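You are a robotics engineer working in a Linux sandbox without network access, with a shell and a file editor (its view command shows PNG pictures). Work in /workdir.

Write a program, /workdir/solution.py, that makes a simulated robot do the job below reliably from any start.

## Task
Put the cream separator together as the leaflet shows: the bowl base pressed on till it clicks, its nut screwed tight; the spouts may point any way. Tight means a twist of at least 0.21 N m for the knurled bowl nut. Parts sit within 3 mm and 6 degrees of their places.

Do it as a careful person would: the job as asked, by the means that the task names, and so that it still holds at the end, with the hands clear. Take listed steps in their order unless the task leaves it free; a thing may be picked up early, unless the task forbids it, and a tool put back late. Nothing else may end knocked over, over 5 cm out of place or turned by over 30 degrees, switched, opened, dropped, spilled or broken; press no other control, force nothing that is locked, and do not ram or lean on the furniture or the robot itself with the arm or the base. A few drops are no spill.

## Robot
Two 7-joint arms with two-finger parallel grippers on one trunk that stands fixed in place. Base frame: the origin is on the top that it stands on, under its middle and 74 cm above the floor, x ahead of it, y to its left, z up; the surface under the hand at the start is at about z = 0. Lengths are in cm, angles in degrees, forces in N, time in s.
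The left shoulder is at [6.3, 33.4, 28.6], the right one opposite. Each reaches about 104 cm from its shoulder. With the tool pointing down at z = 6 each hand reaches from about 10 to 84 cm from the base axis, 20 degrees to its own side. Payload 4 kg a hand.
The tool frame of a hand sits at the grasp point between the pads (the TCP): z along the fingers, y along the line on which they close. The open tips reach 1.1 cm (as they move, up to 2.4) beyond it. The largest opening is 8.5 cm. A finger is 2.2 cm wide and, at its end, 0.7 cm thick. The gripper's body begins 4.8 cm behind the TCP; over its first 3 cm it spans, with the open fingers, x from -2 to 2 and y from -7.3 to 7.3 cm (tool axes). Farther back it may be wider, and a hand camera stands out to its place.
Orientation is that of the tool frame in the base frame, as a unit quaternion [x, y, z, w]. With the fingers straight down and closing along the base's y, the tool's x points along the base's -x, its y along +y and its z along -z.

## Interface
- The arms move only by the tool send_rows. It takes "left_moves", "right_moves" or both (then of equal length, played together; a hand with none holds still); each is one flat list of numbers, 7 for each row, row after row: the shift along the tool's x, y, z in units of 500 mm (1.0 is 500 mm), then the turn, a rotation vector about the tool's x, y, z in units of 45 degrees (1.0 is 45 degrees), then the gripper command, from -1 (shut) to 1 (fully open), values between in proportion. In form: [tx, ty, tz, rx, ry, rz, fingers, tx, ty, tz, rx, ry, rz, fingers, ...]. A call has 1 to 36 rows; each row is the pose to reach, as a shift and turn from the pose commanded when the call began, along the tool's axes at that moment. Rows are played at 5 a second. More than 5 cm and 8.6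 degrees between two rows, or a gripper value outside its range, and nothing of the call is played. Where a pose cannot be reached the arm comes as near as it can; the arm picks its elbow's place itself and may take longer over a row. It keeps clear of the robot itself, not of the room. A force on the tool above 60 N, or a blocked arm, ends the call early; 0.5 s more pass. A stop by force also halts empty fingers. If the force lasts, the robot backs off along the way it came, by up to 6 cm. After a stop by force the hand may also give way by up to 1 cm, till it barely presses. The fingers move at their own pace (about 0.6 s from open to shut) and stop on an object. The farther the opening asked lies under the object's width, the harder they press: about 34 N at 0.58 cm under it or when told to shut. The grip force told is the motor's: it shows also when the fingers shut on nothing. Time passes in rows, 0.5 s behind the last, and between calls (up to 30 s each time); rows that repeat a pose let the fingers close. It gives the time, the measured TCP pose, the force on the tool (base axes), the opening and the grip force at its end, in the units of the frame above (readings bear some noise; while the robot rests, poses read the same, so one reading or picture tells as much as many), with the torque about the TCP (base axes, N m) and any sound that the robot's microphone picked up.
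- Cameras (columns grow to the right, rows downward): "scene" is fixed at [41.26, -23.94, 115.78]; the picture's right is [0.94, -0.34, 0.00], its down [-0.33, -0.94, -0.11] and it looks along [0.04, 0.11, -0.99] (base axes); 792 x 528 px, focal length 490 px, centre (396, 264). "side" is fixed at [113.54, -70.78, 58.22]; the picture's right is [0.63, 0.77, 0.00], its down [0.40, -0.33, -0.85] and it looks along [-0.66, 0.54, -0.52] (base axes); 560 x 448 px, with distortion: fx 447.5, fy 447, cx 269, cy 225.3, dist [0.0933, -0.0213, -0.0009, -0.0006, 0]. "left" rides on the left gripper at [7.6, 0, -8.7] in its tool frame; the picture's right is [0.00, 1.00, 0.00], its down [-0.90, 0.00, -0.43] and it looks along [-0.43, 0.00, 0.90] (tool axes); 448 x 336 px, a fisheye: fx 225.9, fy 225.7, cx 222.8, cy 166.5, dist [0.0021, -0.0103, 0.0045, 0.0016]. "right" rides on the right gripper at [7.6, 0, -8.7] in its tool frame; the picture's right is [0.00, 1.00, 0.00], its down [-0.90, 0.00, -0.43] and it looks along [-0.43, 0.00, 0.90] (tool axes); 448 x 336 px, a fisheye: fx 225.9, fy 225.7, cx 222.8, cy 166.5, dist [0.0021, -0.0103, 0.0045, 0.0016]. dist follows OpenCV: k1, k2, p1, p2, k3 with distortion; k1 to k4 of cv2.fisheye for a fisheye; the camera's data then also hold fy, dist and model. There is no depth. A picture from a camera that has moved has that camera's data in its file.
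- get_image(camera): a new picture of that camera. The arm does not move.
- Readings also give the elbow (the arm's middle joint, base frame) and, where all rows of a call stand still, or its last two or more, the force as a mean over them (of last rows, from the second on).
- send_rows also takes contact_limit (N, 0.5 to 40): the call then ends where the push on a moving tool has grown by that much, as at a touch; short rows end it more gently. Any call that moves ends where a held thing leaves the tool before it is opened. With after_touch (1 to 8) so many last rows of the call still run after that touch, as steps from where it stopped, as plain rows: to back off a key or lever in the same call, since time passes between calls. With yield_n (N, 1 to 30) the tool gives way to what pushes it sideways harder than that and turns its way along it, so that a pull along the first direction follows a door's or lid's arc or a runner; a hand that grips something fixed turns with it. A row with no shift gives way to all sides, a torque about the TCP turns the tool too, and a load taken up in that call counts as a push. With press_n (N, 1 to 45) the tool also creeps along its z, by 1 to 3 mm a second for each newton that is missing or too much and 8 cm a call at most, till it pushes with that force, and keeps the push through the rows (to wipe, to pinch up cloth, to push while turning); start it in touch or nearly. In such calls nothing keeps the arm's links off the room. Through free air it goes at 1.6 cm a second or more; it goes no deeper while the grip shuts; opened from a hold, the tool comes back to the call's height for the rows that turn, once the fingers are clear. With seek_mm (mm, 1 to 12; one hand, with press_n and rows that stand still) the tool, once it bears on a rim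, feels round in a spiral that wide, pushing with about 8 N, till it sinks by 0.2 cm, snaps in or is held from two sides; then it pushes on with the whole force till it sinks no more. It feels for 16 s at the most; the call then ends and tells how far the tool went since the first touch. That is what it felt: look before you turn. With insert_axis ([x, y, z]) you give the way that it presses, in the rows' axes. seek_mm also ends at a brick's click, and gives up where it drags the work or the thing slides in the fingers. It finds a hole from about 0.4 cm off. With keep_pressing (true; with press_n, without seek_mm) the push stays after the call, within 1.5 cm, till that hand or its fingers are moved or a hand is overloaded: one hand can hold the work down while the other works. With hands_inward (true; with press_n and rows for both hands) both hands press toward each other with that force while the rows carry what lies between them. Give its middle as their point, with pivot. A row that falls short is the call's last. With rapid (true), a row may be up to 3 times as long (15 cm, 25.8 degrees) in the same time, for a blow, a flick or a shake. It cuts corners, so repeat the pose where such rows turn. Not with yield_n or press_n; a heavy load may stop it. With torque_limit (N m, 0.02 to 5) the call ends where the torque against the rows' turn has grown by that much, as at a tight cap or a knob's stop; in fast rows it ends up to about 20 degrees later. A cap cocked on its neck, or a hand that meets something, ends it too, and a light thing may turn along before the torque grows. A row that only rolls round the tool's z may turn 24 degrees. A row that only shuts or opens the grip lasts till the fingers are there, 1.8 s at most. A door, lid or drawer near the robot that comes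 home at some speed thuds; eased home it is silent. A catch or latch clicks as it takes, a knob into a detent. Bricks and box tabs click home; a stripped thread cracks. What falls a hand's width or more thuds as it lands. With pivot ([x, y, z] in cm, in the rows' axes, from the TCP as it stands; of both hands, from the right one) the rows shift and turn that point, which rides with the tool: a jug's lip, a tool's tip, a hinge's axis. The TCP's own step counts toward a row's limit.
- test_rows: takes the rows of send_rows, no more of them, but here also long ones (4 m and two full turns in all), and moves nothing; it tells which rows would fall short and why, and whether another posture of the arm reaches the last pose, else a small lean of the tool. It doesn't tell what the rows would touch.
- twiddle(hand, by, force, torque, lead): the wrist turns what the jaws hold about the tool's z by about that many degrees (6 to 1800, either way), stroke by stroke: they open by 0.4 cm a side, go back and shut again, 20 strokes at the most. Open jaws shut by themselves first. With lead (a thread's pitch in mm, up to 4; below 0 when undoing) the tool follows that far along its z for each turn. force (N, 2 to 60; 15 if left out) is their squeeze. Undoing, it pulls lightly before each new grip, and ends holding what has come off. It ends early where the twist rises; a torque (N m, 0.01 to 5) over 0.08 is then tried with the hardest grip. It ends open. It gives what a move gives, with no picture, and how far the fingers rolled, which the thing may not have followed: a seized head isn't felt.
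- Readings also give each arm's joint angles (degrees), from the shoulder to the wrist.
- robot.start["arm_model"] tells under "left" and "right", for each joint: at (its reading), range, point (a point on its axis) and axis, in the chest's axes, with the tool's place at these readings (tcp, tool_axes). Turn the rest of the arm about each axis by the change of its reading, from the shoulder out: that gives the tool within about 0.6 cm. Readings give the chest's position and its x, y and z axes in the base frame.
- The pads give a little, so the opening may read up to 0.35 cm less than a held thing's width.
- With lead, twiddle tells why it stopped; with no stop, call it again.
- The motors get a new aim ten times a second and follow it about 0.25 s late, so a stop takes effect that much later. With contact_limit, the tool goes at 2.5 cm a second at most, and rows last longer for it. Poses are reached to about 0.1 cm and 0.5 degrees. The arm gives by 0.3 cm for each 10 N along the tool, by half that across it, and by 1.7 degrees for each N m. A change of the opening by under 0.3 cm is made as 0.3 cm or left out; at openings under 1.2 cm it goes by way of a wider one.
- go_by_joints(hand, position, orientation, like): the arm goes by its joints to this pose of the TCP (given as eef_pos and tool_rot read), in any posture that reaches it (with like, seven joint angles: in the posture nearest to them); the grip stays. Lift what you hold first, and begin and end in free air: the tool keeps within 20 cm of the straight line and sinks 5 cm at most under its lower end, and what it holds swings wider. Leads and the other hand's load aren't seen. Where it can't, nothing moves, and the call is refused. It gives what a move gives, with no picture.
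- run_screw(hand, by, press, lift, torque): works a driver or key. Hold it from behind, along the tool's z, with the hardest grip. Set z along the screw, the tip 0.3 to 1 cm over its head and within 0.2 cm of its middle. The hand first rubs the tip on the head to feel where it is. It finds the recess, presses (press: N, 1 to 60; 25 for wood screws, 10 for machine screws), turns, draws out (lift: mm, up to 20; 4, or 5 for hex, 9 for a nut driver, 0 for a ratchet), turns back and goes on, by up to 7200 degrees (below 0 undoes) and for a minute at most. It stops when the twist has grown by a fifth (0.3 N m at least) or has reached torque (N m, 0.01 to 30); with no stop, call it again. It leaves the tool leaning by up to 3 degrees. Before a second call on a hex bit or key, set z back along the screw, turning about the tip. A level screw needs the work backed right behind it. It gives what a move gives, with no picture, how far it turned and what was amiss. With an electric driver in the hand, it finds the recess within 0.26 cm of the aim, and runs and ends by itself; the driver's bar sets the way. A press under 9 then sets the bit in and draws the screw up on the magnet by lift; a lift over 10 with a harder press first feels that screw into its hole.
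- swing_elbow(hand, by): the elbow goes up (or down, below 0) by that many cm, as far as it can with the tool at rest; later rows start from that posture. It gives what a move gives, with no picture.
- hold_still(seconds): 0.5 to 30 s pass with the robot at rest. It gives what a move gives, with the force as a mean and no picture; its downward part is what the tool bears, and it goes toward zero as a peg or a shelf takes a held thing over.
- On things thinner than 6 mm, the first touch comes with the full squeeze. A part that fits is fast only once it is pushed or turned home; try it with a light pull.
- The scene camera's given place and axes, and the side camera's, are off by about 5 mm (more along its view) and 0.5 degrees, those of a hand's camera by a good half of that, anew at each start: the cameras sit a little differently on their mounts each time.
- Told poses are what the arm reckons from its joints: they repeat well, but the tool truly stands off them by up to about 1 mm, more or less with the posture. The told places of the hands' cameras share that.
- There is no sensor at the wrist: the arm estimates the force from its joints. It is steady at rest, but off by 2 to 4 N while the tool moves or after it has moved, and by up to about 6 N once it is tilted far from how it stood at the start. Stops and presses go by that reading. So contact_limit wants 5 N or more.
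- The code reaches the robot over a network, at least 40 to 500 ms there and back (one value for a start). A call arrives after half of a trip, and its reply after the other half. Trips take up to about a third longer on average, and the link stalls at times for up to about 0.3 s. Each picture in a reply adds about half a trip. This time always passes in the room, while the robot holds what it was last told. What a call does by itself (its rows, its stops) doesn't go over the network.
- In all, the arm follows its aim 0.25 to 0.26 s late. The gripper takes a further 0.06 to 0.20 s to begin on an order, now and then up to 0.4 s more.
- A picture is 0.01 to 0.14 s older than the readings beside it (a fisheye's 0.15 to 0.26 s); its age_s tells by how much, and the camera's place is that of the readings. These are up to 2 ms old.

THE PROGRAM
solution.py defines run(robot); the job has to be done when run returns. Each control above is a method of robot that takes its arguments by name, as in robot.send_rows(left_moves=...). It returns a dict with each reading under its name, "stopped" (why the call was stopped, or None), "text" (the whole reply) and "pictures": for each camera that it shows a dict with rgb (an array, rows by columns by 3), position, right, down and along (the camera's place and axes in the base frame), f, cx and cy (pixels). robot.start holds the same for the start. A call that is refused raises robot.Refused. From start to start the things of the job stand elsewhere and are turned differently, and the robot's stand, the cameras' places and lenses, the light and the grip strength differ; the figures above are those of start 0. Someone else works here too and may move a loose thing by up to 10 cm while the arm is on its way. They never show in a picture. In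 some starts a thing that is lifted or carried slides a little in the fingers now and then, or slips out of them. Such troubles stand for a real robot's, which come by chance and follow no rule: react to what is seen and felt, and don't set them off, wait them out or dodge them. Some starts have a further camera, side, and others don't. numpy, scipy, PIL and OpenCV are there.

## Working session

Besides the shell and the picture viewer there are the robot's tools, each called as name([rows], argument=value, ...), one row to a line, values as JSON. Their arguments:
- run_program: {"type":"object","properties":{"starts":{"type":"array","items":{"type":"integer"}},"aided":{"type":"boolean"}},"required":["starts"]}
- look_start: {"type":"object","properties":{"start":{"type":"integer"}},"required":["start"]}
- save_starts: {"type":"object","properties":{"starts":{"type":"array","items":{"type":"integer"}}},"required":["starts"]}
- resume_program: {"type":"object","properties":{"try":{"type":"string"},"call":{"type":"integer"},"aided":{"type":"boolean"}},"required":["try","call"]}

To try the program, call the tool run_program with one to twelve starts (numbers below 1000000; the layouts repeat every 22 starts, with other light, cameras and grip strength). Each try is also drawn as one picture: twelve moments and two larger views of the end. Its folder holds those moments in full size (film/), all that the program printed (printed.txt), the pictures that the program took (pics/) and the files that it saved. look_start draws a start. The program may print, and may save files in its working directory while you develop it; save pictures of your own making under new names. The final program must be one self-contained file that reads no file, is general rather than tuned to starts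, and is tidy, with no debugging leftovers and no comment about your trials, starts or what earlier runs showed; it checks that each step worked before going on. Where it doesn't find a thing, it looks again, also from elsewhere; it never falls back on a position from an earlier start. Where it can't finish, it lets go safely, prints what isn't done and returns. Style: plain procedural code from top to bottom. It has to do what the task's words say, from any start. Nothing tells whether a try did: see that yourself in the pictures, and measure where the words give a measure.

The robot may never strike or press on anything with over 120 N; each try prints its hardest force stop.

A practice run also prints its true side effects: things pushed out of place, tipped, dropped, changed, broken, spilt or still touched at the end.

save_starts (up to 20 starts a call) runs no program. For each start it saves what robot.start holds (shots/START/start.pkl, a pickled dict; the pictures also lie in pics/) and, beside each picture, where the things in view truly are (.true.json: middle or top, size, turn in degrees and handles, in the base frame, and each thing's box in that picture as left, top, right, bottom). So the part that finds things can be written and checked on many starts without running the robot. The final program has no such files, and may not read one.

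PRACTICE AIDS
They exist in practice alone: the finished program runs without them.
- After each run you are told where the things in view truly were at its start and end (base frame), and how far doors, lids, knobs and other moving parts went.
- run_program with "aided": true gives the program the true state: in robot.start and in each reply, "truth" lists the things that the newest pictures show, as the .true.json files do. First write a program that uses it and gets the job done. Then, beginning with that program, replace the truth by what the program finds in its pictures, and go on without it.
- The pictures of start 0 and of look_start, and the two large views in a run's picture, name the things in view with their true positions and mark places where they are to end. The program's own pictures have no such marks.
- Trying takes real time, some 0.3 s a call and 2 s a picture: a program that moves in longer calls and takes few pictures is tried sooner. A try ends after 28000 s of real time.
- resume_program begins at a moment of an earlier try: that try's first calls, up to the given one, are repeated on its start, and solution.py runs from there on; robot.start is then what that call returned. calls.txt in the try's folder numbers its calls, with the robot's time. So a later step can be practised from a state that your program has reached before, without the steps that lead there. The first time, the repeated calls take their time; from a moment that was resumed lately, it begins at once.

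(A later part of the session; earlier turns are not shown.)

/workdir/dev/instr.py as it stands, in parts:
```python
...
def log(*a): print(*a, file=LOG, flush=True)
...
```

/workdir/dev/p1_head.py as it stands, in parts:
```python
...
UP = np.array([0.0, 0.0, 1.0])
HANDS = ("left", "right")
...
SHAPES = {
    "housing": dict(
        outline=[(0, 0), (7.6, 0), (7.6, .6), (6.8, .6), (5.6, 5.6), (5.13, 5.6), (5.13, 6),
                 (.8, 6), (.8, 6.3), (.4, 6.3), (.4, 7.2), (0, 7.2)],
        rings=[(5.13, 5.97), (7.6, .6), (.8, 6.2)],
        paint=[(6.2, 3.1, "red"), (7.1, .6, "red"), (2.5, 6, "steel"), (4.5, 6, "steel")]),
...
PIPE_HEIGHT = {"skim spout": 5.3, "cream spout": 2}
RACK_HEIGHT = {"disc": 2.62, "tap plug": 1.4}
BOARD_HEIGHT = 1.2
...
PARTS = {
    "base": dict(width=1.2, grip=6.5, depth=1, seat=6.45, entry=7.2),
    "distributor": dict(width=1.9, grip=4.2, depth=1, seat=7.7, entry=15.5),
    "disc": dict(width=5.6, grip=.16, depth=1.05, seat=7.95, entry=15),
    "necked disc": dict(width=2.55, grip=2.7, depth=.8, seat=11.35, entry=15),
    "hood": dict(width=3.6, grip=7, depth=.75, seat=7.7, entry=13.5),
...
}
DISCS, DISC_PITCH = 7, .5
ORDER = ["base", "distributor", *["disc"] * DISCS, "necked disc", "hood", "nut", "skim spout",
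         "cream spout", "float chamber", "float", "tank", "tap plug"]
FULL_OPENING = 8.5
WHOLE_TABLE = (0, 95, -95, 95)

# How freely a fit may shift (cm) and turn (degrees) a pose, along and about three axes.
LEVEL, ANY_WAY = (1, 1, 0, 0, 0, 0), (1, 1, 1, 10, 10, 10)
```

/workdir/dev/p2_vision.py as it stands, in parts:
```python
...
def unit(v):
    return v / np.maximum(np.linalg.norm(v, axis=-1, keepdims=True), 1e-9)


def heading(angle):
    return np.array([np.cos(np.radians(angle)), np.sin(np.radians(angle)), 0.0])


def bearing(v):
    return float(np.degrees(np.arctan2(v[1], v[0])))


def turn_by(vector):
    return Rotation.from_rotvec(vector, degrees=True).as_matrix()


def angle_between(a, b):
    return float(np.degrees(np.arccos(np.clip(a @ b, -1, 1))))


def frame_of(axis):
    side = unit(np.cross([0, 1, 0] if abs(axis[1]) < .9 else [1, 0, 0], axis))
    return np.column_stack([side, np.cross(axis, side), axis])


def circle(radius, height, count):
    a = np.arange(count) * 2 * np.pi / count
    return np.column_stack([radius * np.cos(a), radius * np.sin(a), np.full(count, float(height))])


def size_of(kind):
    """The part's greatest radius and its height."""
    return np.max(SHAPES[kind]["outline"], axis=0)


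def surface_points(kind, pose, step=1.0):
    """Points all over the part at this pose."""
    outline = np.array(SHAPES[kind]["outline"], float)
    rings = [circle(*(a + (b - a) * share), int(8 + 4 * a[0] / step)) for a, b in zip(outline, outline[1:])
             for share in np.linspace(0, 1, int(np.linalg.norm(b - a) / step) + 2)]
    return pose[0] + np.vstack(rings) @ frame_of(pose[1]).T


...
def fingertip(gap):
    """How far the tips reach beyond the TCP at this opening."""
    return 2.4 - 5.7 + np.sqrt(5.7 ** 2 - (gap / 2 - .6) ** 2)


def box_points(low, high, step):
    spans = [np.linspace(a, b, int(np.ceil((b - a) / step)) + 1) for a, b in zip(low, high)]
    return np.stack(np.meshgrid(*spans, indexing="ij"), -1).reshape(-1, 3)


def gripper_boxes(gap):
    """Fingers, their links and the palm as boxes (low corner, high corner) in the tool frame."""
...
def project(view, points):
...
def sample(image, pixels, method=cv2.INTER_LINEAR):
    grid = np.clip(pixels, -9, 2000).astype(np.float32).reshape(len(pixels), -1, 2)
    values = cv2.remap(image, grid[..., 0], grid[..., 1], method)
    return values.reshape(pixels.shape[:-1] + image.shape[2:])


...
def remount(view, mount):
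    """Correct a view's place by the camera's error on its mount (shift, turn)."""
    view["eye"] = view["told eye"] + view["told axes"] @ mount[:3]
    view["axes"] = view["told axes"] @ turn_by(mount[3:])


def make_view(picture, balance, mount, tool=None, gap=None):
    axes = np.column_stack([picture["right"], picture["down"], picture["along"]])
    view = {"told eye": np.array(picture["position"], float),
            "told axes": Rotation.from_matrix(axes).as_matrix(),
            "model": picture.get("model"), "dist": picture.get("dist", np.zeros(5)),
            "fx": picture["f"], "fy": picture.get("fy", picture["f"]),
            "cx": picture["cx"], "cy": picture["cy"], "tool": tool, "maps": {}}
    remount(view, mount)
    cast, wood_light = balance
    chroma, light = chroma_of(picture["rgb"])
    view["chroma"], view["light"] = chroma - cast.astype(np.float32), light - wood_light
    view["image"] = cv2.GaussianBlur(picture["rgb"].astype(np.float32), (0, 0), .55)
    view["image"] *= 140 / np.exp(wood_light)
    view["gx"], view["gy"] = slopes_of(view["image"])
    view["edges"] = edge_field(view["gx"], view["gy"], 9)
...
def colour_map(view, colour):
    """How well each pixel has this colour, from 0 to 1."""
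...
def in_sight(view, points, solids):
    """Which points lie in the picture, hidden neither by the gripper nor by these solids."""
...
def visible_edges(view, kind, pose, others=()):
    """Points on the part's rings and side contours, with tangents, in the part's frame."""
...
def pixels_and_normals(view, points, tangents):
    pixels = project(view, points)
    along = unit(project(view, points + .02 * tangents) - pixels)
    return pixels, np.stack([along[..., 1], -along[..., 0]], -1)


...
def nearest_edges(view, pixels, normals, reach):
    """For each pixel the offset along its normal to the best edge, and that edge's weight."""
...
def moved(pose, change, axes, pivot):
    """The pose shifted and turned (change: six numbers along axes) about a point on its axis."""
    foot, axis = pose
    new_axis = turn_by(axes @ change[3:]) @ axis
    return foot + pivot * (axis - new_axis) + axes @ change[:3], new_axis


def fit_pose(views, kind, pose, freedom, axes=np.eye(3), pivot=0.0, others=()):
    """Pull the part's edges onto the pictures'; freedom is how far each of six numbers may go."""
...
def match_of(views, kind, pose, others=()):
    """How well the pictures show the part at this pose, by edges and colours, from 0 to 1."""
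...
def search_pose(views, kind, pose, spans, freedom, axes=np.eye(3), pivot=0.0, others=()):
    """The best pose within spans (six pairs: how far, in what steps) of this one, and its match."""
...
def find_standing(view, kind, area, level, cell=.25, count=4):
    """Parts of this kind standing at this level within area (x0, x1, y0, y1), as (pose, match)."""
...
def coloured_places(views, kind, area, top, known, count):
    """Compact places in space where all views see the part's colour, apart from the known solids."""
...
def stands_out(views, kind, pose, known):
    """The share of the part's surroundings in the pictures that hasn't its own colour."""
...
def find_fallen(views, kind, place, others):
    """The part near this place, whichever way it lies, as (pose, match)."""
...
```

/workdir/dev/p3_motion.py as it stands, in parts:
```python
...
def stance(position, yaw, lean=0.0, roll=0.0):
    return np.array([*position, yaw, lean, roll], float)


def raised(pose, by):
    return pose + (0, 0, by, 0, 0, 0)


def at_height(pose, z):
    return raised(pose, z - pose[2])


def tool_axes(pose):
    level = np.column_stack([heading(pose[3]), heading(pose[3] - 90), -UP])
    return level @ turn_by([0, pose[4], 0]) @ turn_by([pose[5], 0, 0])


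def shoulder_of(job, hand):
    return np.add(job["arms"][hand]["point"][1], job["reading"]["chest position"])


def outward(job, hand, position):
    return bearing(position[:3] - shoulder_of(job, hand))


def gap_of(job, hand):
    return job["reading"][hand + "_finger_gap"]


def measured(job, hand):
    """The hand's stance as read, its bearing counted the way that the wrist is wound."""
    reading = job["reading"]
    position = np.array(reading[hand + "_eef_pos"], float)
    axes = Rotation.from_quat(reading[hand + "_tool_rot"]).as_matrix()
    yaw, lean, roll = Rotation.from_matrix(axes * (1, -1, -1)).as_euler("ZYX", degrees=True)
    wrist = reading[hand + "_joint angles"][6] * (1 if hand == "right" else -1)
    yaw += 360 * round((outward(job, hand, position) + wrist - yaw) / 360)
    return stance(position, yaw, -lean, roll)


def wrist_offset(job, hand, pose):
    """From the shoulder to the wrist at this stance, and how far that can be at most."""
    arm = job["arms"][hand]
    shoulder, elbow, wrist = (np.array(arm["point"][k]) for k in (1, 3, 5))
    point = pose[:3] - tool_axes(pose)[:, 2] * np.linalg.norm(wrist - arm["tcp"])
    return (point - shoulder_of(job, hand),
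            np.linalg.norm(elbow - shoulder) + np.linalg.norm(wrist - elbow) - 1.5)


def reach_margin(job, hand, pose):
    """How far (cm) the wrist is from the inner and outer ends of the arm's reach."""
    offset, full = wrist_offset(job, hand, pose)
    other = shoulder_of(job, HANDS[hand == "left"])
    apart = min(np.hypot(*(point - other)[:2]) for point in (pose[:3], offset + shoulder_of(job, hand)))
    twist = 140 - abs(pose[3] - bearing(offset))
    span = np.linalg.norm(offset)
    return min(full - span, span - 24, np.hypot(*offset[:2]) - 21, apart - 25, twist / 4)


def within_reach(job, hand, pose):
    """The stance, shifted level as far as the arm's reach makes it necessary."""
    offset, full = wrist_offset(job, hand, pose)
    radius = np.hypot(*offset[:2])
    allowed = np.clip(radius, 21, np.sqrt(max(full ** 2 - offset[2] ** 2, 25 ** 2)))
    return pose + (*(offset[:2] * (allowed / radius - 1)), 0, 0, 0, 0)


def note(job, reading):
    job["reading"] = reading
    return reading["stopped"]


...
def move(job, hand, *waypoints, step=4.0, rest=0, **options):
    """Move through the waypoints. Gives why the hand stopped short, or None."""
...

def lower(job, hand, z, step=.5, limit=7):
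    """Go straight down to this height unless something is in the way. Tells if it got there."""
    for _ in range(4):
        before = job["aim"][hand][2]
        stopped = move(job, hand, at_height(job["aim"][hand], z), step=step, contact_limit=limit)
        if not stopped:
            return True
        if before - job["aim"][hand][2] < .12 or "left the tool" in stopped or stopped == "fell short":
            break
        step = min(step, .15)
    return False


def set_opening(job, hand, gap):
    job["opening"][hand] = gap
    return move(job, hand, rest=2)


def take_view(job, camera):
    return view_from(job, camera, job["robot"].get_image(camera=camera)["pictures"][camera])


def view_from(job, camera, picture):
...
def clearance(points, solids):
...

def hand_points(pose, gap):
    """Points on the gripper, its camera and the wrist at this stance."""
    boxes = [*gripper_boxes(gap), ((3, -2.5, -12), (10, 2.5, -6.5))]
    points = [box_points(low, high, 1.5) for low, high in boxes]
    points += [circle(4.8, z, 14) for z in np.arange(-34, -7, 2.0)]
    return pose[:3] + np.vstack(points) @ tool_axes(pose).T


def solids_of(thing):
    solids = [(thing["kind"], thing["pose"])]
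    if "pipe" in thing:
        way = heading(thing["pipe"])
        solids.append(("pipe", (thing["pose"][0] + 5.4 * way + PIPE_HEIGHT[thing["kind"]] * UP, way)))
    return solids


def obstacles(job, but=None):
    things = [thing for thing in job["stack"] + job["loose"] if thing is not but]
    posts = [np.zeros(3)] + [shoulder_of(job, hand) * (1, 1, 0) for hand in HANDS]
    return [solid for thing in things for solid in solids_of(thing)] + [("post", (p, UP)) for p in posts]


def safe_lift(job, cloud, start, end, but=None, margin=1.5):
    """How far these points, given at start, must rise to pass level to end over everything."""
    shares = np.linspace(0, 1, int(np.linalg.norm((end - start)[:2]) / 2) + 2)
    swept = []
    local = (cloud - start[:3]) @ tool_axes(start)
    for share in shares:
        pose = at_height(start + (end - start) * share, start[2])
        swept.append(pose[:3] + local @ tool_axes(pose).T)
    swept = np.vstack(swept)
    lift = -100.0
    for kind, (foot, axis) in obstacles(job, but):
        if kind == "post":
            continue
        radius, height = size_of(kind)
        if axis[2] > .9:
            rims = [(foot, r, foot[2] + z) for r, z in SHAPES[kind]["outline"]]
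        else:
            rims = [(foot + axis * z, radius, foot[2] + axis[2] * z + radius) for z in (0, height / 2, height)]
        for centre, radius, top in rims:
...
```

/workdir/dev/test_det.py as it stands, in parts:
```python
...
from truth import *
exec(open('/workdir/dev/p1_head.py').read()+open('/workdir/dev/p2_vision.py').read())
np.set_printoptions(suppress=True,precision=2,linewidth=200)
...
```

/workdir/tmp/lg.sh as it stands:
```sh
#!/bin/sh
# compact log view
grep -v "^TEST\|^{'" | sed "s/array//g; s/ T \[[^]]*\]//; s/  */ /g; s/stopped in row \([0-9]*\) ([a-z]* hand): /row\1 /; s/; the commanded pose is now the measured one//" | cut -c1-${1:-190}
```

```bash
cd /workdir; python3 - <<'E'
s=open('/workdir/dev/p3_motion.py').read()
a=s.index('def measured'); b=s.index('def wrist_offset')
s=s[:a]+'''def stance_of(position, axes, near):
    """The stance with these tool axes whose bearing is nearest to the given one."""
    yaw, lean, roll = Rotation.from_matrix(axes * (1, -1, -1)).as_euler("ZYX", degrees=True)
    return stance(position, yaw + 360 * round((near - yaw) / 360), -lean, roll)


def measured(job, hand):
    """The hand's stance as read, its bearing counted the way that the wrist is wound."""
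    reading = job["reading"]
    position = np.array(reading[hand + "_eef_pos"], float)
    axes = Rotation.from_quat(reading[hand + "_tool_rot"]).as_matrix()
    wrist = reading[hand + "_joint angles"][6] * (1 if hand == "right" else -1)
    upright = axes[2, 2] < -.8 or hand not in job["aim"]
    return stance_of(position, axes, outward(job, hand, position) + wrist if upright else job["aim"][hand][3])


'''+s[b:]
a=s.index('def note(job')
s=s[:a]+'''def tilted_to_reach(job, hand, pose):
    """The stance, with the fingers tilted toward or from the shoulder if only that reaches it."""
    way = np.radians(outward(job, hand, pose) - pose[3])
    choices = [pose + (0, 0, 0, 0, tilt * np.cos(way), tilt * np.sin(way)) for tilt in (0, 8, -8, 15, -15, 22, 30)]
    return max(choices, key=lambda choice: min(reach_margin(job, hand, choice), 1))


'''+s[a:]
s=s.replace('''    job["reading"] = reading
    return reading["stopped"]''','''    job["reading"] = reading
    job["clicked"] |= any(sound in reading["text"] for sound in ("snap", "click"))
    return reading["stopped"]''')
a=s.index('def lower'); b=s.index('def set_opening')
s=s[:a]+'''def feel_to(job, hand, target, step=.5):
    """Go straight to the target unless something is in the way. Tells if it got there."""
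    for _ in range(4):
        before = job["aim"][hand]
        stopped = move(job, hand, target, step=step, contact_limit=7)
        if not stopped:
            return True
        if np.linalg.norm((job["aim"][hand] - before)[:3]) < .12 or "left the tool" in stopped:
            break
        step = min(step, .15)
    return False


def lower(job, hand, z, step=.5):
    return feel_to(job, hand, at_height(job["aim"][hand], z), step)


'''+s[b:]
a=s.index('def hand_points')
s=s[:a]+'''def hand_points(pose, gap):
    """Points on the gripper, its camera and the wrist at this stance."""
    boxes = [*gripper_boxes(gap), ((3, -2.5, -12), (10, 2.5, -6.5))]
    points = [box_points(low, high, 1.5) for low, high in boxes]
    points += [circle(4.8, z, 14) for z in np.arange(-34, -7, 2.0)]
    return pose[:3] + np.vstack(points) @ tool_axes(pose).T


def solids_of(thing):
    solids = [(thing["kind"], thing["pose"])]
    if "pipe" in thing:
        way = heading(thing["pipe"])
        solids.append(("pipe", (thing["pose"][0] + 5.4 * way + PIPE_HEIGHT[thing["kind"]] * UP, way)))
    return solids


def known_solids(job, but=None):
    return [solid for thing in job["stack"] + job["loose"] if thing is not but for solid in solids_of(thing)]


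def obstacles(job, but=None):
    posts = [np.zeros(3)] + [shoulder_of(job, hand) * (1, 1, 0) for hand in HANDS]
    return known_solids(job, but) + job["pegs"] + [("post", (foot, UP)) for foot in posts]


def stack_top(job):
    return max((thing["pose"][0][2] + size_of(thing["kind"])[1] for thing in job["stack"]), default=0)


def clear_height(points, pose, solids):
    """How high the TCP must be at this stance for these points of the tool to be over everything."""
    cloud = pose[:3] + points @ tool_axes(pose).T
    lift = 1.2 - cloud[:, 2].min()
    for kind, (foot, axis) in solids:
        tilt = np.hypot(*axis[:2])
        for radius, height in SHAPES[kind]["outline"]:
            centre = foot + axis * height
            near = np.hypot(*(cloud - centre)[:, :2].T) < radius + 2.3 + tilt
            if near.any():
                lift = max(lift, centre[2] + radius * tilt + 1.2 - cloud[near, 2].min())
    return pose[2] + lift


def travel(job, hand, target, load=None, but=None):
    """Bring the hand and its load (points of the tool) to the target, rising only where it must."""
    start, solids = job["aim"][hand], known_solids(job, but) + job["pegs"]
    gap = max(gap_of(job, hand), job["opening"][hand])
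    points = (hand_points(start, gap)[::3] - start[:3]) @ tool_axes(start)
    if load is not None:
        points = np.vstack([points, load])
    legs = max(np.linalg.norm((target - start)[:2]) / 3.8, np.abs(target - start)[3:].sum() / 7.9)
    stops = [start + (target - start) * share for share in np.linspace(0, 1, int(legs) + 2)]
    heights = [max(start[2], clear_height(points, within_reach(job, hand, stop), solids)) for stop in stops]
    heights = np.maximum.accumulate(np.maximum(heights, heights[1:] + [target[2]]))
    for index in range(len(stops) - 2, 0, -1):
        heights[index] = max(heights[index], heights[index + 1] - 6)
    route = [within_reach(job, hand, at_height(stop, z)) for stop, z in zip(stops, heights)]
    return move(job, hand, *route, within_reach(job, hand, target), rest=1)
'''
open('/workdir/dev/p3_motion.py','w').write(s)

h=open('/workdir/dev/p1_head.py').read()
h=h.replace('''DISCS, DISC_PITCH''','''# Where the first hand holds a part that lies or is upside down, to pass it to the other.
PASSING_GRIPS = {
    "base": dict(width=7.6, grip=.8, depth=.8),
    "distributor": dict(width=5.2, grip=.16, depth=1),
    "disc": dict(width=5.6, grip=.16, depth=1.05),
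    "necked disc": dict(width=5.6, grip=.17, depth=1.05),
    "hood": dict(width=6.8, grip=1.5, depth=1.2),
    "float": dict(width=4.8, grip=.6, depth=.6),
    "tap plug": dict(width=1.16, grip=3.3, depth=.8),
}
DISCS, DISC_PITCH''')
h=h.replace("WHOLE_TABLE = (0, 95, -95, 95)","WHOLE_TABLE = (0, 95, -95, 95)\nMEETING_POINT = np.array([46.0, 0.0, 42.0])")
open('/workdir/dev/p1_head.py','w').write(h)
E
cat > dev/p4_finding.py <<'E'


# ------------------------------------------------------------------ finding things

def around(point, radius):
    x, y = round(float(point[0])), round(float(point[1]))
    return x - radius, x + radius, y - radius, y + radius


def apart(a, b):
    return float(np.hypot(*(a - b)[:2]))


def housing_of(job):
    return job["stack"][0]["pose"][0]


def park(job, hand):
    """Take the hand up and out to its own side, where it is in nobody's way."""
    side = 1 if hand == "left" else -1
    home = stance(shoulder_of(job, hand) * (1, 1, 0) + 46 * heading(32 * side) + 39 * UP, 32 * side)
    for _ in range(3):
        start = job["aim"][hand]
        if np.linalg.norm(start - home) < 3:
            break
        lifted = [at_height(start, max(start[2], z)) for z in (stack_top(job) + 4, 36)]
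        move(job, hand, *(within_reach(job, hand, pose) for pose in lifted), home)


def unwind(job, hand):
    """Put the arm into its plain posture, elbow up, if it has wound itself far from that."""
    side = 1 if hand == "right" else -1
    joints = job["reading"][hand + "_joint angles"]
    if abs(joints[2]) < 90 and abs(joints[0] - side * outward(job, hand, job["aim"][hand])) < 90:
        return
    park(job, hand)
    pose = job["aim"][hand]
    offset, full = wrist_offset(job, hand, pose)
    bend = 2 * np.degrees(np.arccos(min(np.linalg.norm(offset) / (full + 1.5), 1)))
    pitch = angle_between(unit(offset), UP) - bend / 2
    like = [side * bearing(offset), pitch, 0, bend, 0, 180 - pitch - bend, side * (pose[3] - bearing(offset))]
    try:
        note(job, job["robot"].go_by_joints(
            hand=hand, position=pose[:3].tolist(), like=[float(angle) for angle in like],
            orientation=Rotation.from_matrix(tool_axes(pose)).as_quat().tolist()))
    except job["robot"].Refused:
        return
    job["aim"][hand] = measured(job, hand)


def take_turn(job, hand):
    """Let this hand work, with the other out of the way."""
    park(job, other_hand(hand))
    job["hand"] = hand
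    unwind(job, hand)


def look_from(job, hand, pose):
    """A picture from this stance, or from above it where something is in the way."""
    job["opening"][hand] = FULL_OPENING
    points = (hand_points(pose, FULL_OPENING)[::3] - pose[:3]) @ tool_axes(pose)
    pose = at_height(pose, max(pose[2], clear_height(points, pose, known_solids(job)) + 1))
    travel(job, hand, tilted_to_reach(job, hand, pose))
    return take_view(job, hand)


def look_over(job, point, height, hands):
    """Pictures of a place from three sides, by the hand that reaches it best."""
    above = point * (1, 1, 0) + height * UP
    hand = max(hands, key=lambda hand: (min(reach_margin(job, hand, stance(above, outward(job, hand, above))), 8)
                                        + 3 * (hand == job["hand"])))
    take_turn(job, hand)
    yaw = outward(job, hand, above)
    return [look_from(job, hand, stance(above - 3 * heading(yaw) + 8 * heading(yaw + turn), yaw))
            for turn in (180, 60, -60)]


def find_housing(views):
    found = [result for view in views for result in find_standing(view, "housing", WHOLE_TABLE, 0)]
    pose, match = max(found, key=lambda result: result[1], default=(None, 0))
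    return pose[0] if match > .5 else None


def seen_edges(view, kind, pose):
    points, tangents = visible_edges(view, kind, pose)
    frame = frame_of(pose[1])
    pixels, normals = pixels_and_normals(view, pose[0] + points @ frame.T, tangents @ frame.T)
    offsets, weights = nearest_edges(view, pixels, normals, 1.5)
    return points, pixels + offsets[:, None] * normals, normals, weights


def calibrate(job, hand):
    """Learn how the hand's camera sits and where the spindle is, from views round the housing."""
    take_turn(job, hand)
    views, edges, housing = [], [], housing_of(job)
    for turn, z, back in ((0, 25, 5), (-90, 17, 5), (-100, 13, 0), (0, 12, 0), (100, 13, 0), (90, 17, 5)):
        yaw = outward(job, hand, housing) + turn
        view = look_from(job, hand, stance(housing + z * UP - back * heading(yaw), yaw))
        for rough, _ in find_standing(view, "housing", around(housing, 14), 0, count=1):
            pose, match = search_pose([view], "housing", rough, [(.4, .2)] * 2 + [(.9, .3)] + [(0, 1)] * 3,
                                      (1, 1, 1, 2, 2, 0), pivot=6)
            if match > .5:
                views.append(view)
                edges.append(seen_edges(view, "housing", pose))
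                housing = rough[0] if len(views) == 1 else housing
    if len(views) < 4:
        return

    def misfit(x):
        errors = [x[:6] / .35]
        for view, (points, pixels, normals, weights) in zip(views, edges):
            remount(view, x[:6])
            errors.append(((project(view, points + (*x[6:], 0)) - pixels) * normals).sum(1) * weights)
        return np.concatenate(errors)

    best = least_squares(misfit, np.r_[np.zeros(6), housing[:2]], loss="cauchy", f_scale=.6).x
    job["mount"][hand], job["centre"][hand] = best[:6], np.r_[best[6:], 0]
    job["stack"][0]["pose"] = job["centre"][hand], UP
    log('calibrated', hand, len(views), best)


def pipe_bearing(views, kind, pose):
    """Which way a spout's pipe points."""
    angles, scores = np.arange(-180, 180, 4), 0
    colour = SHAPES[kind]["paint"][0][2]
    for view in views:
        spots = np.array([[pose[0] + radius * heading(angle) + PIPE_HEIGHT[kind] * UP
                           for radius in (8.5, 9.5, 10.5, 11.3)] for angle in angles])
        scores = scores + sample(colour_map(view, colour), project(view, spots)).mean(1)
    return float(angles[np.argmax(ndimage.gaussian_filter1d(scores, 1, mode="wrap"))])


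def shown(view, kind, pose, others=()):
    """Whether enough of the part would be in this picture to judge it."""
    radius, height = SHAPES[kind]["rings"][0]
    spots = pose[0] + circle(radius + .1, height + .1, 16) @ frame_of(pose[1]).T
    return in_sight(view, spots, others).mean() > .7


def overlap(kind, pose, things):
    """Whether a part standing here would take the room of one of these things."""
    return any(apart(pose[0], thing["pose"][0]) < .8 * (size_of(kind)[0] + size_of(thing["kind"])[0])
               for thing in things)


def survey(job, views):
    """List the loose parts that the views agree on, the likeliest first."""
    stack, guesses = solids_of(job["stack"][0]), []
    for kind in dict.fromkeys(ORDER):
        places = []
        for view in views:
            if kind not in view["found"]:
                view["found"][kind] = find_standing(view, kind, around(housing_of(job), 60),
                                                    RACK_HEIGHT.get(kind, 0), count=ORDER.count(kind) + 3)
            for pose, match in view["found"][kind]:
                if match > .4 and all(apart(pose[0], other[0]) > 1.2 for other in places):
                    places.append(pose)
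        for pose in places:
            fits = [(view, fit_pose([view], kind, pose, LEVEL)) for view in views if shown(view, kind, pose, stack)]
            best = sorted(match_of([view], kind, fit, stack) for view, fit in fits)[-3:]
            guesses.append({"kind": kind, "pose": pose, "match": sum(best) / (len(best) + .3)})
    found = []
    for guess in sorted(guesses, key=lambda guess: -guess["match"] - .012 * size_of(guess["kind"])[0]):
        kind = guess["kind"]
        wanted = sum(other["kind"] == kind for other in found) < ORDER.count(kind)
        if wanted and guess["match"] > .42 and not overlap(kind, guess["pose"], found + job["stack"]):
            if kind in PIPE_HEIGHT:
                guess["pipe"] = pipe_bearing(views, kind, guess["pose"])
            found.append(guess)
    job["loose"] = found
    job["pegs"] = [("peg", (thing["pose"][0] * (1, 1, 0), UP)) for thing in found if thing["kind"] == "disc"]
    log('survey', len(found), [(t['kind'], t['pose'][0][:2].round(1).tolist(), round(t['match'], 2)) for t in found])


def table_ends(job):
    """Two places on either side of the housing, along the row of parts."""
    offsets = np.array([(thing["pose"][0] - housing_of(job))[:2] for thing in job["loose"]] + [(0, 30)])
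    way = np.r_[np.linalg.svd(offsets)[2][0], 0]
    return [housing_of(job) + 24 * side * way for side in (1, -1)]


def get_bearings(job):
    """Find the housing and the parts, and calibrate the hands' cameras. Tells if that worked."""
    views = [view_from(job, camera, picture) for camera, picture in job["reading"]["pictures"].items()]
    for hand in HANDS:
        park(job, hand)
    views.insert(0, take_view(job, "scene"))
    housing = find_housing(views)
    for y in (0, -25, 25):
        if housing is None:
            housing = find_housing(look_over(job, np.array([42.0, y, 0]), 34, HANDS))
    if housing is None:
        return False
    job["stack"].append({"kind": "housing", "pose": (housing, UP)})
    survey(job, views)
    for hand in HANDS * 2:
        if hand not in job["centre"]:
            calibrate(job, hand)
    if not job["centre"]:
        return False
    views = views[:1]
    for point in table_ends(job):
        views = look_over(job, point, 32, job["centre"]) + views
    survey(job, views)
    if len(job["loose"]) < len(ORDER):
        survey(job, look_over(job, housing, 32, job["centre"]) + views)
    return True


def spot(job, view, thing, radius):
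    """Look for a standing part within radius of where it was, and note where it is."""
    kind, foot = thing["kind"], thing["pose"][0]
    others = [other for other in job["loose"] + job["stack"][:1] if other is not thing]
    found = [search_pose([view], kind, thing["pose"], [(.8, .2)] * 2 + [(0, 1)] * 4, LEVEL)]
    if found[0][1] < .68:
        found += [(pose, match - .05) for pose, match in find_standing(view, kind, around(foot, radius + 9), foot[2], .2, 8)]
    log('spot', kind, foot, [(p[0], round(m, 2)) for p, m in found[:3]])
    found = [(pose, match) for pose, match in found
             if match > .5 and apart(pose[0], foot) < radius and not overlap(kind, pose, others)]
    if found:
        thing["pose"] = max(found, key=lambda result: result[1])[0]
        if kind in PIPE_HEIGHT:
            thing["pipe"] = pipe_bearing([view], kind, thing["pose"])
    return bool(found)


def check_neighbours(job, view, thing):
    """Follow any other part in this picture that has been moved."""
    for other in job["loose"]:
        kind, pose = other["kind"], other["pose"]
        if other is not thing and not other.get("fallen") and apart(pose[0], view["eye"]) < 25:
            hiding = [solid for solid in known_solids(job, other) if solid[0] != "disc"]
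            if shown(view, kind, pose, hiding) and match_of([view], kind, fit_pose([view], kind, pose, LEVEL)) < .4:
                spot(job, view, other, 11)


def settled(kind, pose):
    """The pose, set square on the table, the board or the rack if it stands there, else None."""
    levels = [0, BOARD_HEIGHT, RACK_HEIGHT.get(kind, 0)]
    level = min(levels, key=lambda level: abs(level - pose[0][2]))
    if angle_between(pose[1], UP) < 4 and abs(level - pose[0][2]) < .35:
        return np.r_[pose[0][:2], level], UP
    return None


def likeliest_pose(job, views, thing, area):
    """Where in the area these views show the part best, in whatever way it lies, and the match."""
    kind, known = thing["kind"], known_solids(job, thing)

    def neighbours(place):
        return [(other, pose) for other, pose in known if apart(pose[0], place) < 9 + size_of(other)[0]]

    def judged(pose):
        points = surface_points(kind, pose)
        sunk = [(other, (foot - .6 * axis, axis)) for other, (foot, axis) in known if other == kind]
        if points[:, 2].min() < -.7 or any(np.linalg.norm(pose[0] - twin[0]) < 1 for _, twin in sunk):
            return pose, 0.0
        match = match_of(views, kind, pose, neighbours(pose[0]))
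        grey = SHAPES[kind]["paint"][0][2] == "steel"
        return pose, match * (stands_out(views, kind, pose, known) ** .5 if grey else 1)

    others = [other for other in job["loose"] + job["stack"][:1] if other is not thing]
    results = [(thing["pose"], 0.0)]
    for level in {0, RACK_HEIGHT.get(kind, 0)}:
        for view in views:
            for pose, match in find_standing(view, kind, area, level, count=6):
                if match > .45 and not overlap(kind, pose, others):
                    for _ in range(2):
                        pose = fit_pose(views, kind, pose, ANY_WAY, others=neighbours(pose[0]))
                    results.append(judged(pose))
    for place in coloured_places(views, kind, area, max(9, stack_top(job) + 3), known, 7):
        if max(match for _, match in results) < .68:
            results.append(judged(find_fallen(views, kind, place, neighbours(place))[0]))
    log('likeliest', kind, [(p[0], p[1], round(m, 2)) for p, m in sorted(results, key=lambda r: -r[1])[:3]])
    return max(results, key=lambda result: result[1])


def find_again(job, thing):
    """Look for a part that isn't where it was: round that place, then over the whole table."""
    kind = thing["kind"]
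    places = [(thing["pose"][0], 20, 20), (housing_of(job), 32, 30)] + [(end, 32, 30) for end in job["ends"]]
    for point, height, radius in places:
        views = look_over(job, point, height, job["centre"])
        pose, match = likeliest_pose(job, views, thing, around(point, radius))
        if match > .42 and (height > 20 or apart(pose[0], point) > 7):
            views = look_over(job, pose[0], 20, job["centre"])
            pose, match = likeliest_pose(job, views, thing, around(pose[0], 8))
        if match > .5:
            standing = settled(kind, pose)
            thing["pose"], thing["fallen"] = standing or pose, standing is None
            if kind in PIPE_HEIGHT:
                thing["pipe"] = pipe_bearing(views, kind, pose)
            return True
    return False
E
python3 - <<'E'
s=open('/workdir/dev/p3_motion.py').read()
s=s.replace('''def shoulder_of''','''def other_hand(hand):
    return HANDS[hand == "left"]


def shoulder_of''').replace('shoulder_of(job, HANDS[hand == "left"])','shoulder_of(job, other_hand(hand))')
s=s.replace('''    apart = min(np.hypot(*(point - other)[:2]) for point in (pose[:3], offset + shoulder_of(job, hand)))''','''    room = min(apart(point, other) for point in (pose[:3], offset + shoulder_of(job, hand)))''').replace("apart - 25, twist","room - 25, twist")
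open('/workdir/dev/p3_motion.py','w').write(s)
s=open('/workdir/dev/p4_finding.py').read()
s=s.replace('''def apart(a, b):
    return float(np.hypot(*(a - b)[:2]))


''','')
s=s.replace('''    for point in table_ends(job):
''','''    job["ends"] = table_ends(job)
    for point in job["ends"]:
''')
open('/workdir/dev/p4_finding.py','w').write(s)
s=open('/workdir/dev/p2_vision.py').read()
s=s.replace('''def turn_by(vector)''','''def apart(a, b):
    """The level distance between two points."""
    return float(np.hypot(a[0] - b[0], a[1] - b[1]))


def turn_by(vector)''').replace('"tool": tool, "maps": {}}','"tool": tool, "maps": {}, "found": {}}')
open('/workdir/dev/p2_vision.py','w').write(s)
E
```

```text
(no output)
```

```bash
cd /workdir; cat > dev/p5_job.py <<'E'


# ------------------------------------------------------------------ taking parts
# A hold is a part's pose in the tool's frame.

def hold_of(pose, part):
    axes = tool_axes(pose)
    return (part[0] - pose[:3]) @ axes, part[1] @ axes


def part_at(pose, hold):
    axes = tool_axes(pose)
    return pose[:3] + axes @ hold[0], axes @ hold[1]


def stance_for(hold, foot, yaw):
    """The stance that stands the held part upright with its foot here."""
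    x, y, z = -hold[1]
    pose = stance(foot, yaw, -np.degrees(np.arctan2(x, np.hypot(y, z))), np.degrees(np.arctan2(y, z)))
    pose[:3] -= tool_axes(pose) @ hold[0]
    return pose


def backed(pose, by):
    return pose - np.r_[tool_axes(pose)[:, 2] * by, 0, 0, 0]


def grasp_stance(grip, part, yaw, lean, side):
    """Where the hand takes a part, closing across its axis; side tells which wall of a wide one."""
    foot, axis = part
    _, across, along = axis @ tool_axes(stance(foot, yaw, lean))
    roll = -np.degrees(np.arctan(across / np.copysign(max(abs(along), .01), along)))
    pose = stance(foot + grip["grip"] * axis, yaw, lean, roll)
    axes = tool_axes(pose)
    depth = max(grip["depth"] - 1.1 * abs(np.sin(np.radians(lean))), min(grip["depth"], .45))
    pose[:3] += axes[:, 2] * (depth - fingertip(grip["width"])) - axes[:, 1] * side * grip.get("wall", 0)
    return pose


def opening_for(grip):
    return min(grip["width"] + (1.2 if grip["width"] > 5 else 1.6), FULL_OPENING)


def holding(job, hand):
    width = job["grip"][hand]["width"]
    return job["opening"][hand] == 0 and .55 * width < gap_of(job, hand) < width + .7


def placing_reach(job, hand, hold, turn):
    """The reach to spare when this hand brings the held part over the separator, turned so far."""
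    above = job["centre"][hand] + (stack_top(job) + 1.5) * UP
    return reach_margin(job, hand, stance_for(hold, above, outward(job, hand, above) + turn))


def rate_grasp(job, thing, solids, hand, yaw, lean, side):
    """A plan to take the part this way, with a score, or None if that won't do."""
    kind, part = thing["kind"], thing["pose"]
    slant = angle_between(part[1], -tool_axes(grasp_stance(PARTS[kind], part, yaw, lean, side))[:, 2])
    passing = slant > 85 and kind in PASSING_GRIPS and len(job["centre"]) == 2
    grip = PASSING_GRIPS[kind] if passing else PARTS[kind]
    grasp = grasp_stance(grip, part, yaw, lean, side)
    if abs(grasp[5]) > 20 or (slant > (6 if kind == "nut" else 36) and not passing):
        return None
    reach = min(reach_margin(job, hand, pose) for pose in (grasp, backed(grasp, 8), raised(grasp, 8)))
    if not passing:
        hold = hold_of(grasp, part)
        reach = min(reach, max(placing_reach(job, hand, hold, turn) for turn in (0, 70, -70)))
    if reach < 0:
        return None
    cloud = hand_points(grasp, opening_for(grip))
    room = min(clearance(cloud + shift, solids) for shift in (0, -4 * tool_axes(grasp)[:, 2], 4 * UP, 9 * UP))
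    awkward = max(np.hypot(lean, 1.5 * grasp[5]), .5 * (180 - slant) * (slant > 125) if passing else slant)
    score = (3 * min(room, 1.5) + .3 * min(reach, 3) - .12 * awkward + .5 * (hand == job["hand"])
             - abs(yaw - outward(job, hand, grasp)) / 120)
    return dict(score=score, hand=hand, grip=grip, passing=passing, way=(yaw, lean, side))


def plan_grasp(job, thing):
    """The best way to take this part, or None."""
    foot, axis = thing["pose"]
    solids = [solid for solid in obstacles(job, thing) + solids_of(thing)[1:] if apart(solid[1][0], foot) < 40]
    slanted, plans = abs(axis[2]) < .99, []
    for hand in job["centre"]:
        ahead = outward(job, hand, foot)
        turns = ((bearing(axis) - ahead) * slanted + np.arange(0, 360, 15) + 180) % 360 - 180
        for lean in (0, 8, -8, 14, -14, 20, -20, 26, -26, 32, -32):
            rated = [rate_grasp(job, thing, solids, hand, ahead + turn, lean, side)
                     for turn in turns if abs(turn) < (125 if slanted else 91)
                     for side in ((1, -1) if "wall" in PARTS[thing["kind"]] else (0,))]
            plans += [plan for plan in rated if plan]
            if any(plan and plan["score"] > 4.5 for plan in rated):
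                break
    return max(plans, key=lambda plan: plan["score"], default=None)


def stance_over(thing, plan, height):
    """The planned grasp, drawn back till the TCP is this far over the part."""
    grasp = grasp_stance(plan["grip"], thing["pose"], *plan["way"])
    top = surface_points(thing["kind"], thing["pose"])[:, 2].max()
    return backed(grasp, (top + height - grasp[2]) / -tool_axes(grasp)[2, 2])


def line_up(job, thing):
    """Bring a hand just over the part, following it if it is moved. Gives the plan, or None."""
    kind = thing["kind"]
    for height in (7, 3.2, 3.2, 3.2, 3.2):
        plan = plan_grasp(job, thing)
        if plan is None:
            return None
        hand, before = plan["hand"], thing["pose"][0]
        log('plan', kind, hand, np.array(plan['way']), 'passing' * plan['passing'], round(plan['score'], 1))
        take_turn(job, hand)
        job["opening"][hand] = opening_for(plan["grip"])
        travel(job, hand, stance_over(thing, plan, height))
        view = take_view(job, hand)
        if thing.get("fallen"):
            others = [solid for solid in known_solids(job, thing) if apart(solid[1][0], before) < 14]
            thing["pose"] = fit_pose([view] + thing["views"], kind, thing["pose"], ANY_WAY, others=others)
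            log('fallen', thing['pose'], match_of([view], kind, thing["pose"], others))
            if match_of([view], kind, thing["pose"], others) < .35:
                return None
        elif not spot(job, view, thing, 11):
            return None
        check_neighbours(job, view, thing)
        if height < 4 and apart(before, thing["pose"][0]) < .8:
            return plan
    return None


def let_go(job, hand):
    """Open the fingers a little and draw them back out of the way."""
    grip = job["grip"][hand]
    set_opening(job, hand, 1.3 if "wall" in grip else opening_for(grip))
    move(job, hand, raised(job["aim"][hand], 3), step=1.5)


def pick_up(job, thing):
    """Shut a hand on the part. Gives the plan and the hold, or None."""
    kind, plan = thing["kind"], line_up(job, thing)
    if plan is None:
        return None
    hand, grip = plan["hand"], plan["grip"]
    grasp, over = grasp_stance(grip, thing["pose"], *plan["way"]), stance_over(thing, plan, 3.2)
    job["grip"][hand] = grip
    move(job, hand, over)
    if not (feel_to(job, hand, backed(grasp, 1.3)) and feel_to(job, hand, grasp, step=.2)):
        log('touched', job["aim"][hand] - grasp)
        if np.linalg.norm((job["aim"][hand] - grasp)[:3]) > grip["depth"]:
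            move(job, hand, over, step=1.5)
            return None
        # The tips rest on what the part lies on, and they reach farther as they shut.
        move(job, hand, backed(job["aim"][hand], fingertip(grip["width"]) - fingertip(opening_for(grip)) + .05))
    set_opening(job, hand, 0)
    view, now = take_view(job, hand), measured(job, hand)
    if thing.get("fallen"):
        pose = fit_pose([view], kind, thing["pose"], (.4, .6, .2, 4, 4, 0), tool_axes(now), grip["grip"])
    else:
        pose = fit_pose([view], kind, thing["pose"], LEVEL)
    log('gripped', kind, thing['pose'][0], pose[0], pose[1], round(match_of([view], kind, pose), 2), 'gap', gap_of(job, hand))
    if holding(job, hand) and match_of([view], kind, pose) > .3:
        thing["pose"] = pose
        return plan, hold_of(now, pose)
    let_go(job, hand)
    return None


def check_hold(job, hand, kind, hold):
    """Look how the part lies in the fingers now, as it may have slid. Gives the hold."""
    view, now, grip = take_view(job, hand), measured(job, hand), job["grip"][hand]
    axes, expected, pivot = tool_axes(now), part_at(now, hold), grip["grip"]
    freedom = (1, .2, 1, 3 if "wall" in grip else 1, 8, 0)
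    pose = fit_pose([view], kind, expected, freedom, axes, pivot)
    match = match_of([view], kind, pose)
    if match < .8:
        slack = slide_of(kind, grip)
        middle = moved(expected, np.array([0, 0, slack / 2 - .3, 0, 0, 0]), axes, pivot)
        spans = [(.9, .1), (0, 1), (slack / 2 + .4, .15), (0, 1), (21, 3), (0, 1)]
        other, other_match = search_pose([view], kind, middle, spans, freedom, axes, pivot)
        if other_match > match + .03:
            pose, match = other, other_match
    shift = (pose[0] + pivot * pose[1] - expected[0] - pivot * expected[1]) @ axes
    log('hold', kind, hold, 'shift', shift, 'turn %.1f' % angle_between(pose[1], expected[1]), 'match %.2f' % match)
    if match < .5 or ((np.abs(shift) < (.25, .15, .45)).all() and angle_between(pose[1], expected[1]) < 3):
        return hold
    return hold_of(now, pose)


def slide_of(kind, grip):
    """How far the part can slide down in the fingers before it leaves them."""
    return float(np.clip(size_of(kind)[1] - grip["grip"] + grip["depth"], 1, 3.6)) if grip["width"] < 5 else 1.2


def carry(job, hand, thing, hold, target):
    """Lift the held part and bring it to the target. Tells if it got there."""
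    start, kind = job["aim"][hand], thing["kind"]
    solids = solids_of({**thing, "pose": part_at(start, hold)})
    load = (np.vstack([surface_points(*solid, 1.5) for solid in solids]) - start[:3]) @ tool_axes(start)
    load = np.vstack([load, load + (0, 0, min(slide_of(kind, job["grip"][hand]), 2))])
    for _ in range(3):
        stopped = move(job, hand, raised(job["aim"][hand], 2.5), step=1) or travel(job, hand, target, load, thing)
        if not stopped or not holding(job, hand):
            break
    if "pipe" in thing:
        thing["pipe"] += job["aim"][hand][3] - start[3]
    thing["pose"] = part_at(measured(job, hand), hold)
    return not stopped and holding(job, hand)


def facing(axis, held, spin, way):
    """Tool axes, the fingers level to the left (way 1) or right, that lay the held axis along axis."""
    axes = tool_axes(stance(MEETING_POINT, 0, spin, 90 * way))
    return axes @ turn_by(unit(np.cross(held, axis @ axes)) * angle_between(held, axis @ axes))


def hand_over(job, giver, thing, hold):
    """Pass the part to the other hand, which takes it from its top. Gives that hand's hold, or None."""
    kind, taker, way = thing["kind"], other_hand(giver), 1 if giver == "right" else -1
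    grip, axis = PARTS[kind], np.array([0.0, way, 0.0])
    spin = max((45, -45, 135, -135), key=lambda spin: np.sum(
        facing(axis, hold[1], spin, way) * [[.3, 0, 1], [0, 0, 0], [.1, 0, -1]]))
    axes = facing(axis, hold[1], spin, way)
    offer = stance_of(MEETING_POINT - axes @ (hold[0] + grip["grip"] * hold[1]), axes, 0)
    if not carry(job, giver, thing, hold, stance(offer[:3] - 8 * axis, offer[3])):
        return None
    unwind(job, taker)
    if move(job, giver, offer, rest=1):
        return None
    hold = check_hold(job, giver, kind, hold)
    thing["pose"] = foot, axis = part_at(measured(job, giver), hold)

    holds = [hold_of(grasp_stance(grip, (foot, UP), 0, lean, 0), (foot, UP)) for lean in (0, 8, -8, 14, 20, 26)]
    taken = max(holds, key=lambda held: min(placing_reach(job, taker, held, 0), 2))
    axes = facing(axis, taken[1], -45 if spin in (45, -135) else 45, -way)
    grasp = stance_of(foot - axes @ taken[0], axes, 0)
    log('hand over', spin, offer, grasp, taken)
    job["hand"], job["grip"][taker], job["opening"][taker] = taker, grip, opening_for(grip)
    if not move(job, taker, backed(grasp, 14), backed(grasp, 5)) and feel_to(job, taker, grasp):
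        set_opening(job, taker, 0)
    leaving = giver if holding(job, taker) else taker
    set_opening(job, leaving, opening_for(job["grip"][leaving]))
    move(job, leaving, backed(job["aim"][leaving], 3), step=1)
    move(job, leaving, backed(job["aim"][leaving], 9))
    park(job, leaving)
    job["hand"] = hand = other_hand(leaving)
    hold = hold_of(measured(job, hand), thing["pose"])
    move(job, hand, stance(job["aim"][hand][:3], job["aim"][hand][3]))
    return check_hold(job, hand, kind, hold) if hand == taker and holding(job, hand) else None


# ------------------------------------------------------------------ fitting parts

def seat_of(job, kind):
    return PARTS[kind]["seat"] + DISC_PITCH * sum(thing["kind"] == kind for thing in job["stack"])


def plan_placing(job, hand, thing, hold):
    """The hand's bearing at the separator: outward, unless the reach or a pipe wants another."""
    centre = job["centre"][hand]
    ahead = outward(job, hand, centre)
    later = [other["pose"][0] for other in job["loose"] if other is not thing]

    def score(turn):
        room = 15
        if "pipe" in thing:
            end = centre + 11 * heading(thing["pipe"] + ahead + turn - job["aim"][hand][3])
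            room = min([apart(end, foot) for foot in later] + [room])
        return room + 5 * min(placing_reach(job, hand, hold, turn), 1) - abs(turn) / 40

    return ahead + max(range(-120, 121, 10), key=score)


def push_down(job, hand, force, rows, **options):
    down = -UP @ tool_axes(job["aim"][hand])
    return move(job, hand, rest=rows, press_n=force, insert_axis=down.tolist(), **options)


def set_down(job, hand, kind, hold, yaw):
    """Lower the held part onto its seat, feeling for the way in if it catches. Tells if it is down."""
    seat, entry = seat_of(job, kind), PARTS[kind]["entry"]
    # A disc is let go a little over the others, where the fingers still have room.
    rest = {"disc": max(seat + .85, 10.6), "nut": entry}.get(kind, seat)
    lowest = rest if kind == "disc" else rest - 1
    for attempt in range(3):
        hold = check_hold(job, hand, kind, hold)
        foot = part_at(measured(job, hand), hold)[0][2]
        if attempt and foot < rest + .4:
            return True
        level = stack_top(job) + .8 if attempt == 0 else foot + .5
        if attempt:
            move(job, hand, raised(job["aim"][hand], .5), step=.5)
        move(job, hand, stance_for(hold, job["centre"][hand] + level * UP, yaw), step=.5)
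        offset = job["aim"][hand][2] - level
        for seeking in (False, True) if attempt else (False,):
            if seeking:
                push_down(job, hand, 8, 10, seek_mm=4)
            for z, step in ((entry + .3, .5), (entry - .8, .15), (rest + .8, .5), (lowest, .15)):
                z = offset + max(z, lowest)
                if z < job["aim"][hand][2] and not lower(job, hand, z, step):
                    break
            foot = part_at(measured(job, hand), hold)[0][2]
            log('down', kind, attempt, seeking, part_at(measured(job, hand), hold), 'rest', rest)
            if foot < rest + .4 or not holding(job, hand):
                return True
    return False


def press_home(job, hand):
    """Press the base on till it clicks."""
    for force in (30, 38, 45):
        if not job["clicked"]:
            push_down(job, hand, force, 15)
    return job["clicked"]


def twiddle(job, hand, by):
    stopped = note(job, job["robot"].twiddle(hand=hand, by=by, force=15, torque=.3, lead=2 * np.sign(by).item()))
    job["aim"][hand], job["opening"][hand] = measured(job, hand), gap_of(job, hand)
    return stopped


def tighten(job, hand):
    """Screw the nut down. Tells if it ran down the thread and is tight; if it binds, undo it."""
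    top = job["aim"][hand][2]
    for _ in range(5):
        stopped = twiddle(job, hand, 1800)
        if stopped:
            break
    log('tighten', stopped, top - job["aim"][hand][2])
    if not stopped or "torque" not in stopped:
        return False
    if top - job["aim"][hand][2] > .8:
        return True
    for _ in range(3):
        if job["aim"][hand][2] > top + .1 or twiddle(job, hand, -360):
            break
    return False


def seated(job, views, kind):
    """Whether these pictures show the part at its place on the separator."""
    seat = job["centre"][job["hand"]] + seat_of(job, kind) * UP
    below = [solid for thing in job["stack"] for solid in solids_of(thing)]
    spans = [(0, 1), (0, 1), (1.5, .15), (0, 1), (0, 1), (0, 1)]
    pose, match = search_pose(views, kind, (seat, UP), spans, (.1, .1, 1, 1.5, 1.5, 0), others=below)
    log('seated', kind, len(views), pose[0] - seat, 'tilt %.1f' % angle_between(pose[1], UP), 'match %.2f' % match)
    return match > .45 and abs(pose[0][2] - seat[2]) < .55 and apart(pose[0], seat) < .4 and pose[1][2] > .995


def put_back(job, hand, thing, hold):
    """Stand the held part on its old place again and let go."""
    home = thing["home"]
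    if carry(job, hand, thing, hold, stance_for(hold, home + 4 * UP, outward(job, hand, home))):
        lower(job, hand, job["aim"][hand][2] - 5, step=.3)
        thing["pose"] = home, UP
    let_go(job, hand)


def put_on(job, thing, hold):
    """Carry the held part to the separator and fit it. Tells if it is in its place."""
    hand, kind = job["hand"], thing["kind"]
    yaw = plan_placing(job, hand, thing, hold)
    hover = stance_for(hold, job["centre"][hand] + (stack_top(job) + 1.5 + (kind in ("base", "distributor"))) * UP, yaw)
    job["clicked"] = False
    if not (carry(job, hand, thing, hold, hover) and set_down(job, hand, kind, hold, yaw)):
        if holding(job, hand):
            put_back(job, hand, thing, hold)
        return False
    fast = holding(job, hand) and (press_home(job, hand) if kind == "base" else kind == "nut" and tighten(job, hand))
    let_go(job, hand)
    thing["pose"] = job["centre"][hand] + seat_of(job, kind) * UP, UP
    top = max(stack_top(job), thing["pose"][0][2] + size_of(kind)[1])
    move(job, hand, at_height(job["aim"][hand], max(top + 3.5, job["aim"][hand][2])), step=2, rest=1)
    if kind in ("base", "nut"):
        return fast
    return (seated(job, [take_view(job, hand)], kind)
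            or seated(job, look_over(job, thing["pose"][0], top + 8, [hand]), kind))


def fit_part(job, kind):
    """Put the next part of this kind in its place, trying again after a mishap. Tells if it is done."""
    mine = [thing for thing in job["loose"] if thing["kind"] == kind]
    if not mine:
        job["loose"].append({"kind": kind, "pose": (housing_of(job), UP)})
    thing = min(mine, key=lambda thing: apart(thing["pose"][0], housing_of(job)), default=job["loose"][-1])
    for attempt in range(8):
        log('== fit', kind, attempt)
        if (attempt or not mine) and not find_again(job, thing):
            return False
        thing.setdefault("home", thing["pose"][0] * (1, 1, 0) + RACK_HEIGHT.get(kind, 0) * UP)
        done = attempt and kind not in ("base", "nut") and seated(job, thing["views"], kind)
        taken = None if done else pick_up(job, thing)
        if taken:
            plan, hold = taken
            passed = hand_over(job, plan["hand"], thing, hold) if plan["passing"] else hold
            if passed is None and holding(job, plan["hand"]):
                move(job, plan["hand"], raised(job["aim"][plan["hand"]], 0))
                lay_down(job, plan, thing, hold)
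            done = passed is not None and put_on(job, thing, passed)
        if done:
            thing["pose"] = job["centre"][job["hand"]] + seat_of(job, kind) * UP, UP
            job["loose"] = [other for other in job["loose"] if other is not thing]
            job["stack"].append(thing)
            return True
    return False


def run(robot):
    job = dict(robot=robot, reading=robot.start, arms=robot.start["arm_model"], aim={}, hand=None,
               opening={hand: FULL_OPENING for hand in HANDS}, grip={}, clicked=False,
               balance={}, mount={}, centre={}, stack=[], loose=[], pegs=[], ends=[])
    job["aim"] = {hand: measured(job, hand) for hand in HANDS}
    left = list(ORDER)
    if get_bearings(job):
        while left and fit_part(job, left[0]):
            left.pop(0)
    for hand in (job["hand"], other_hand(job["hand"])):
        park(job, hand)
    print("Not done, still to be fitted: " + ", ".join(left) if left else "The separator is put together.")
E
python3 -c "import scipy; print(scipy.__version__)"; grep -h "^hold" runs/013_*/log.txt | head -3; grep -h "heard" runs/013_start1/log.txt | tmp/lg.sh | head
```

```text
1.16.1
hold base (array([-0.07,  0.03,  7.93]), array([ 0.,  0., -1.])) (array([-0.1 ,  0.03,  7.96]), array([ 0.  ,  0.01, -1.  ])) 0.908246233687466
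hold base (array([-0.07,  0.03,  7.93]), array([ 0.,  0., -1.])) (array([-1.26,  0.02,  6.88]), array([ 0.17,  0.  , -0.99])) 0.6083993195643018
hold hood (array([-0.08, -0.02,  8.55]), array([ 0.  ,  0.01, -1.  ])) (array([-0.18, -0.02,  8.49]), array([ 0.01,  0.01, -1.  ])) 0.8540746827058177
 #54 t=123.5 r [41.26 10.32 12.32 50.82 0.77 0.02] F [1.7, -1.8, 20.0] gap 1.35 28.8 J [ 32 48 -37 77 30 63 -22] ['heard: snap']
```

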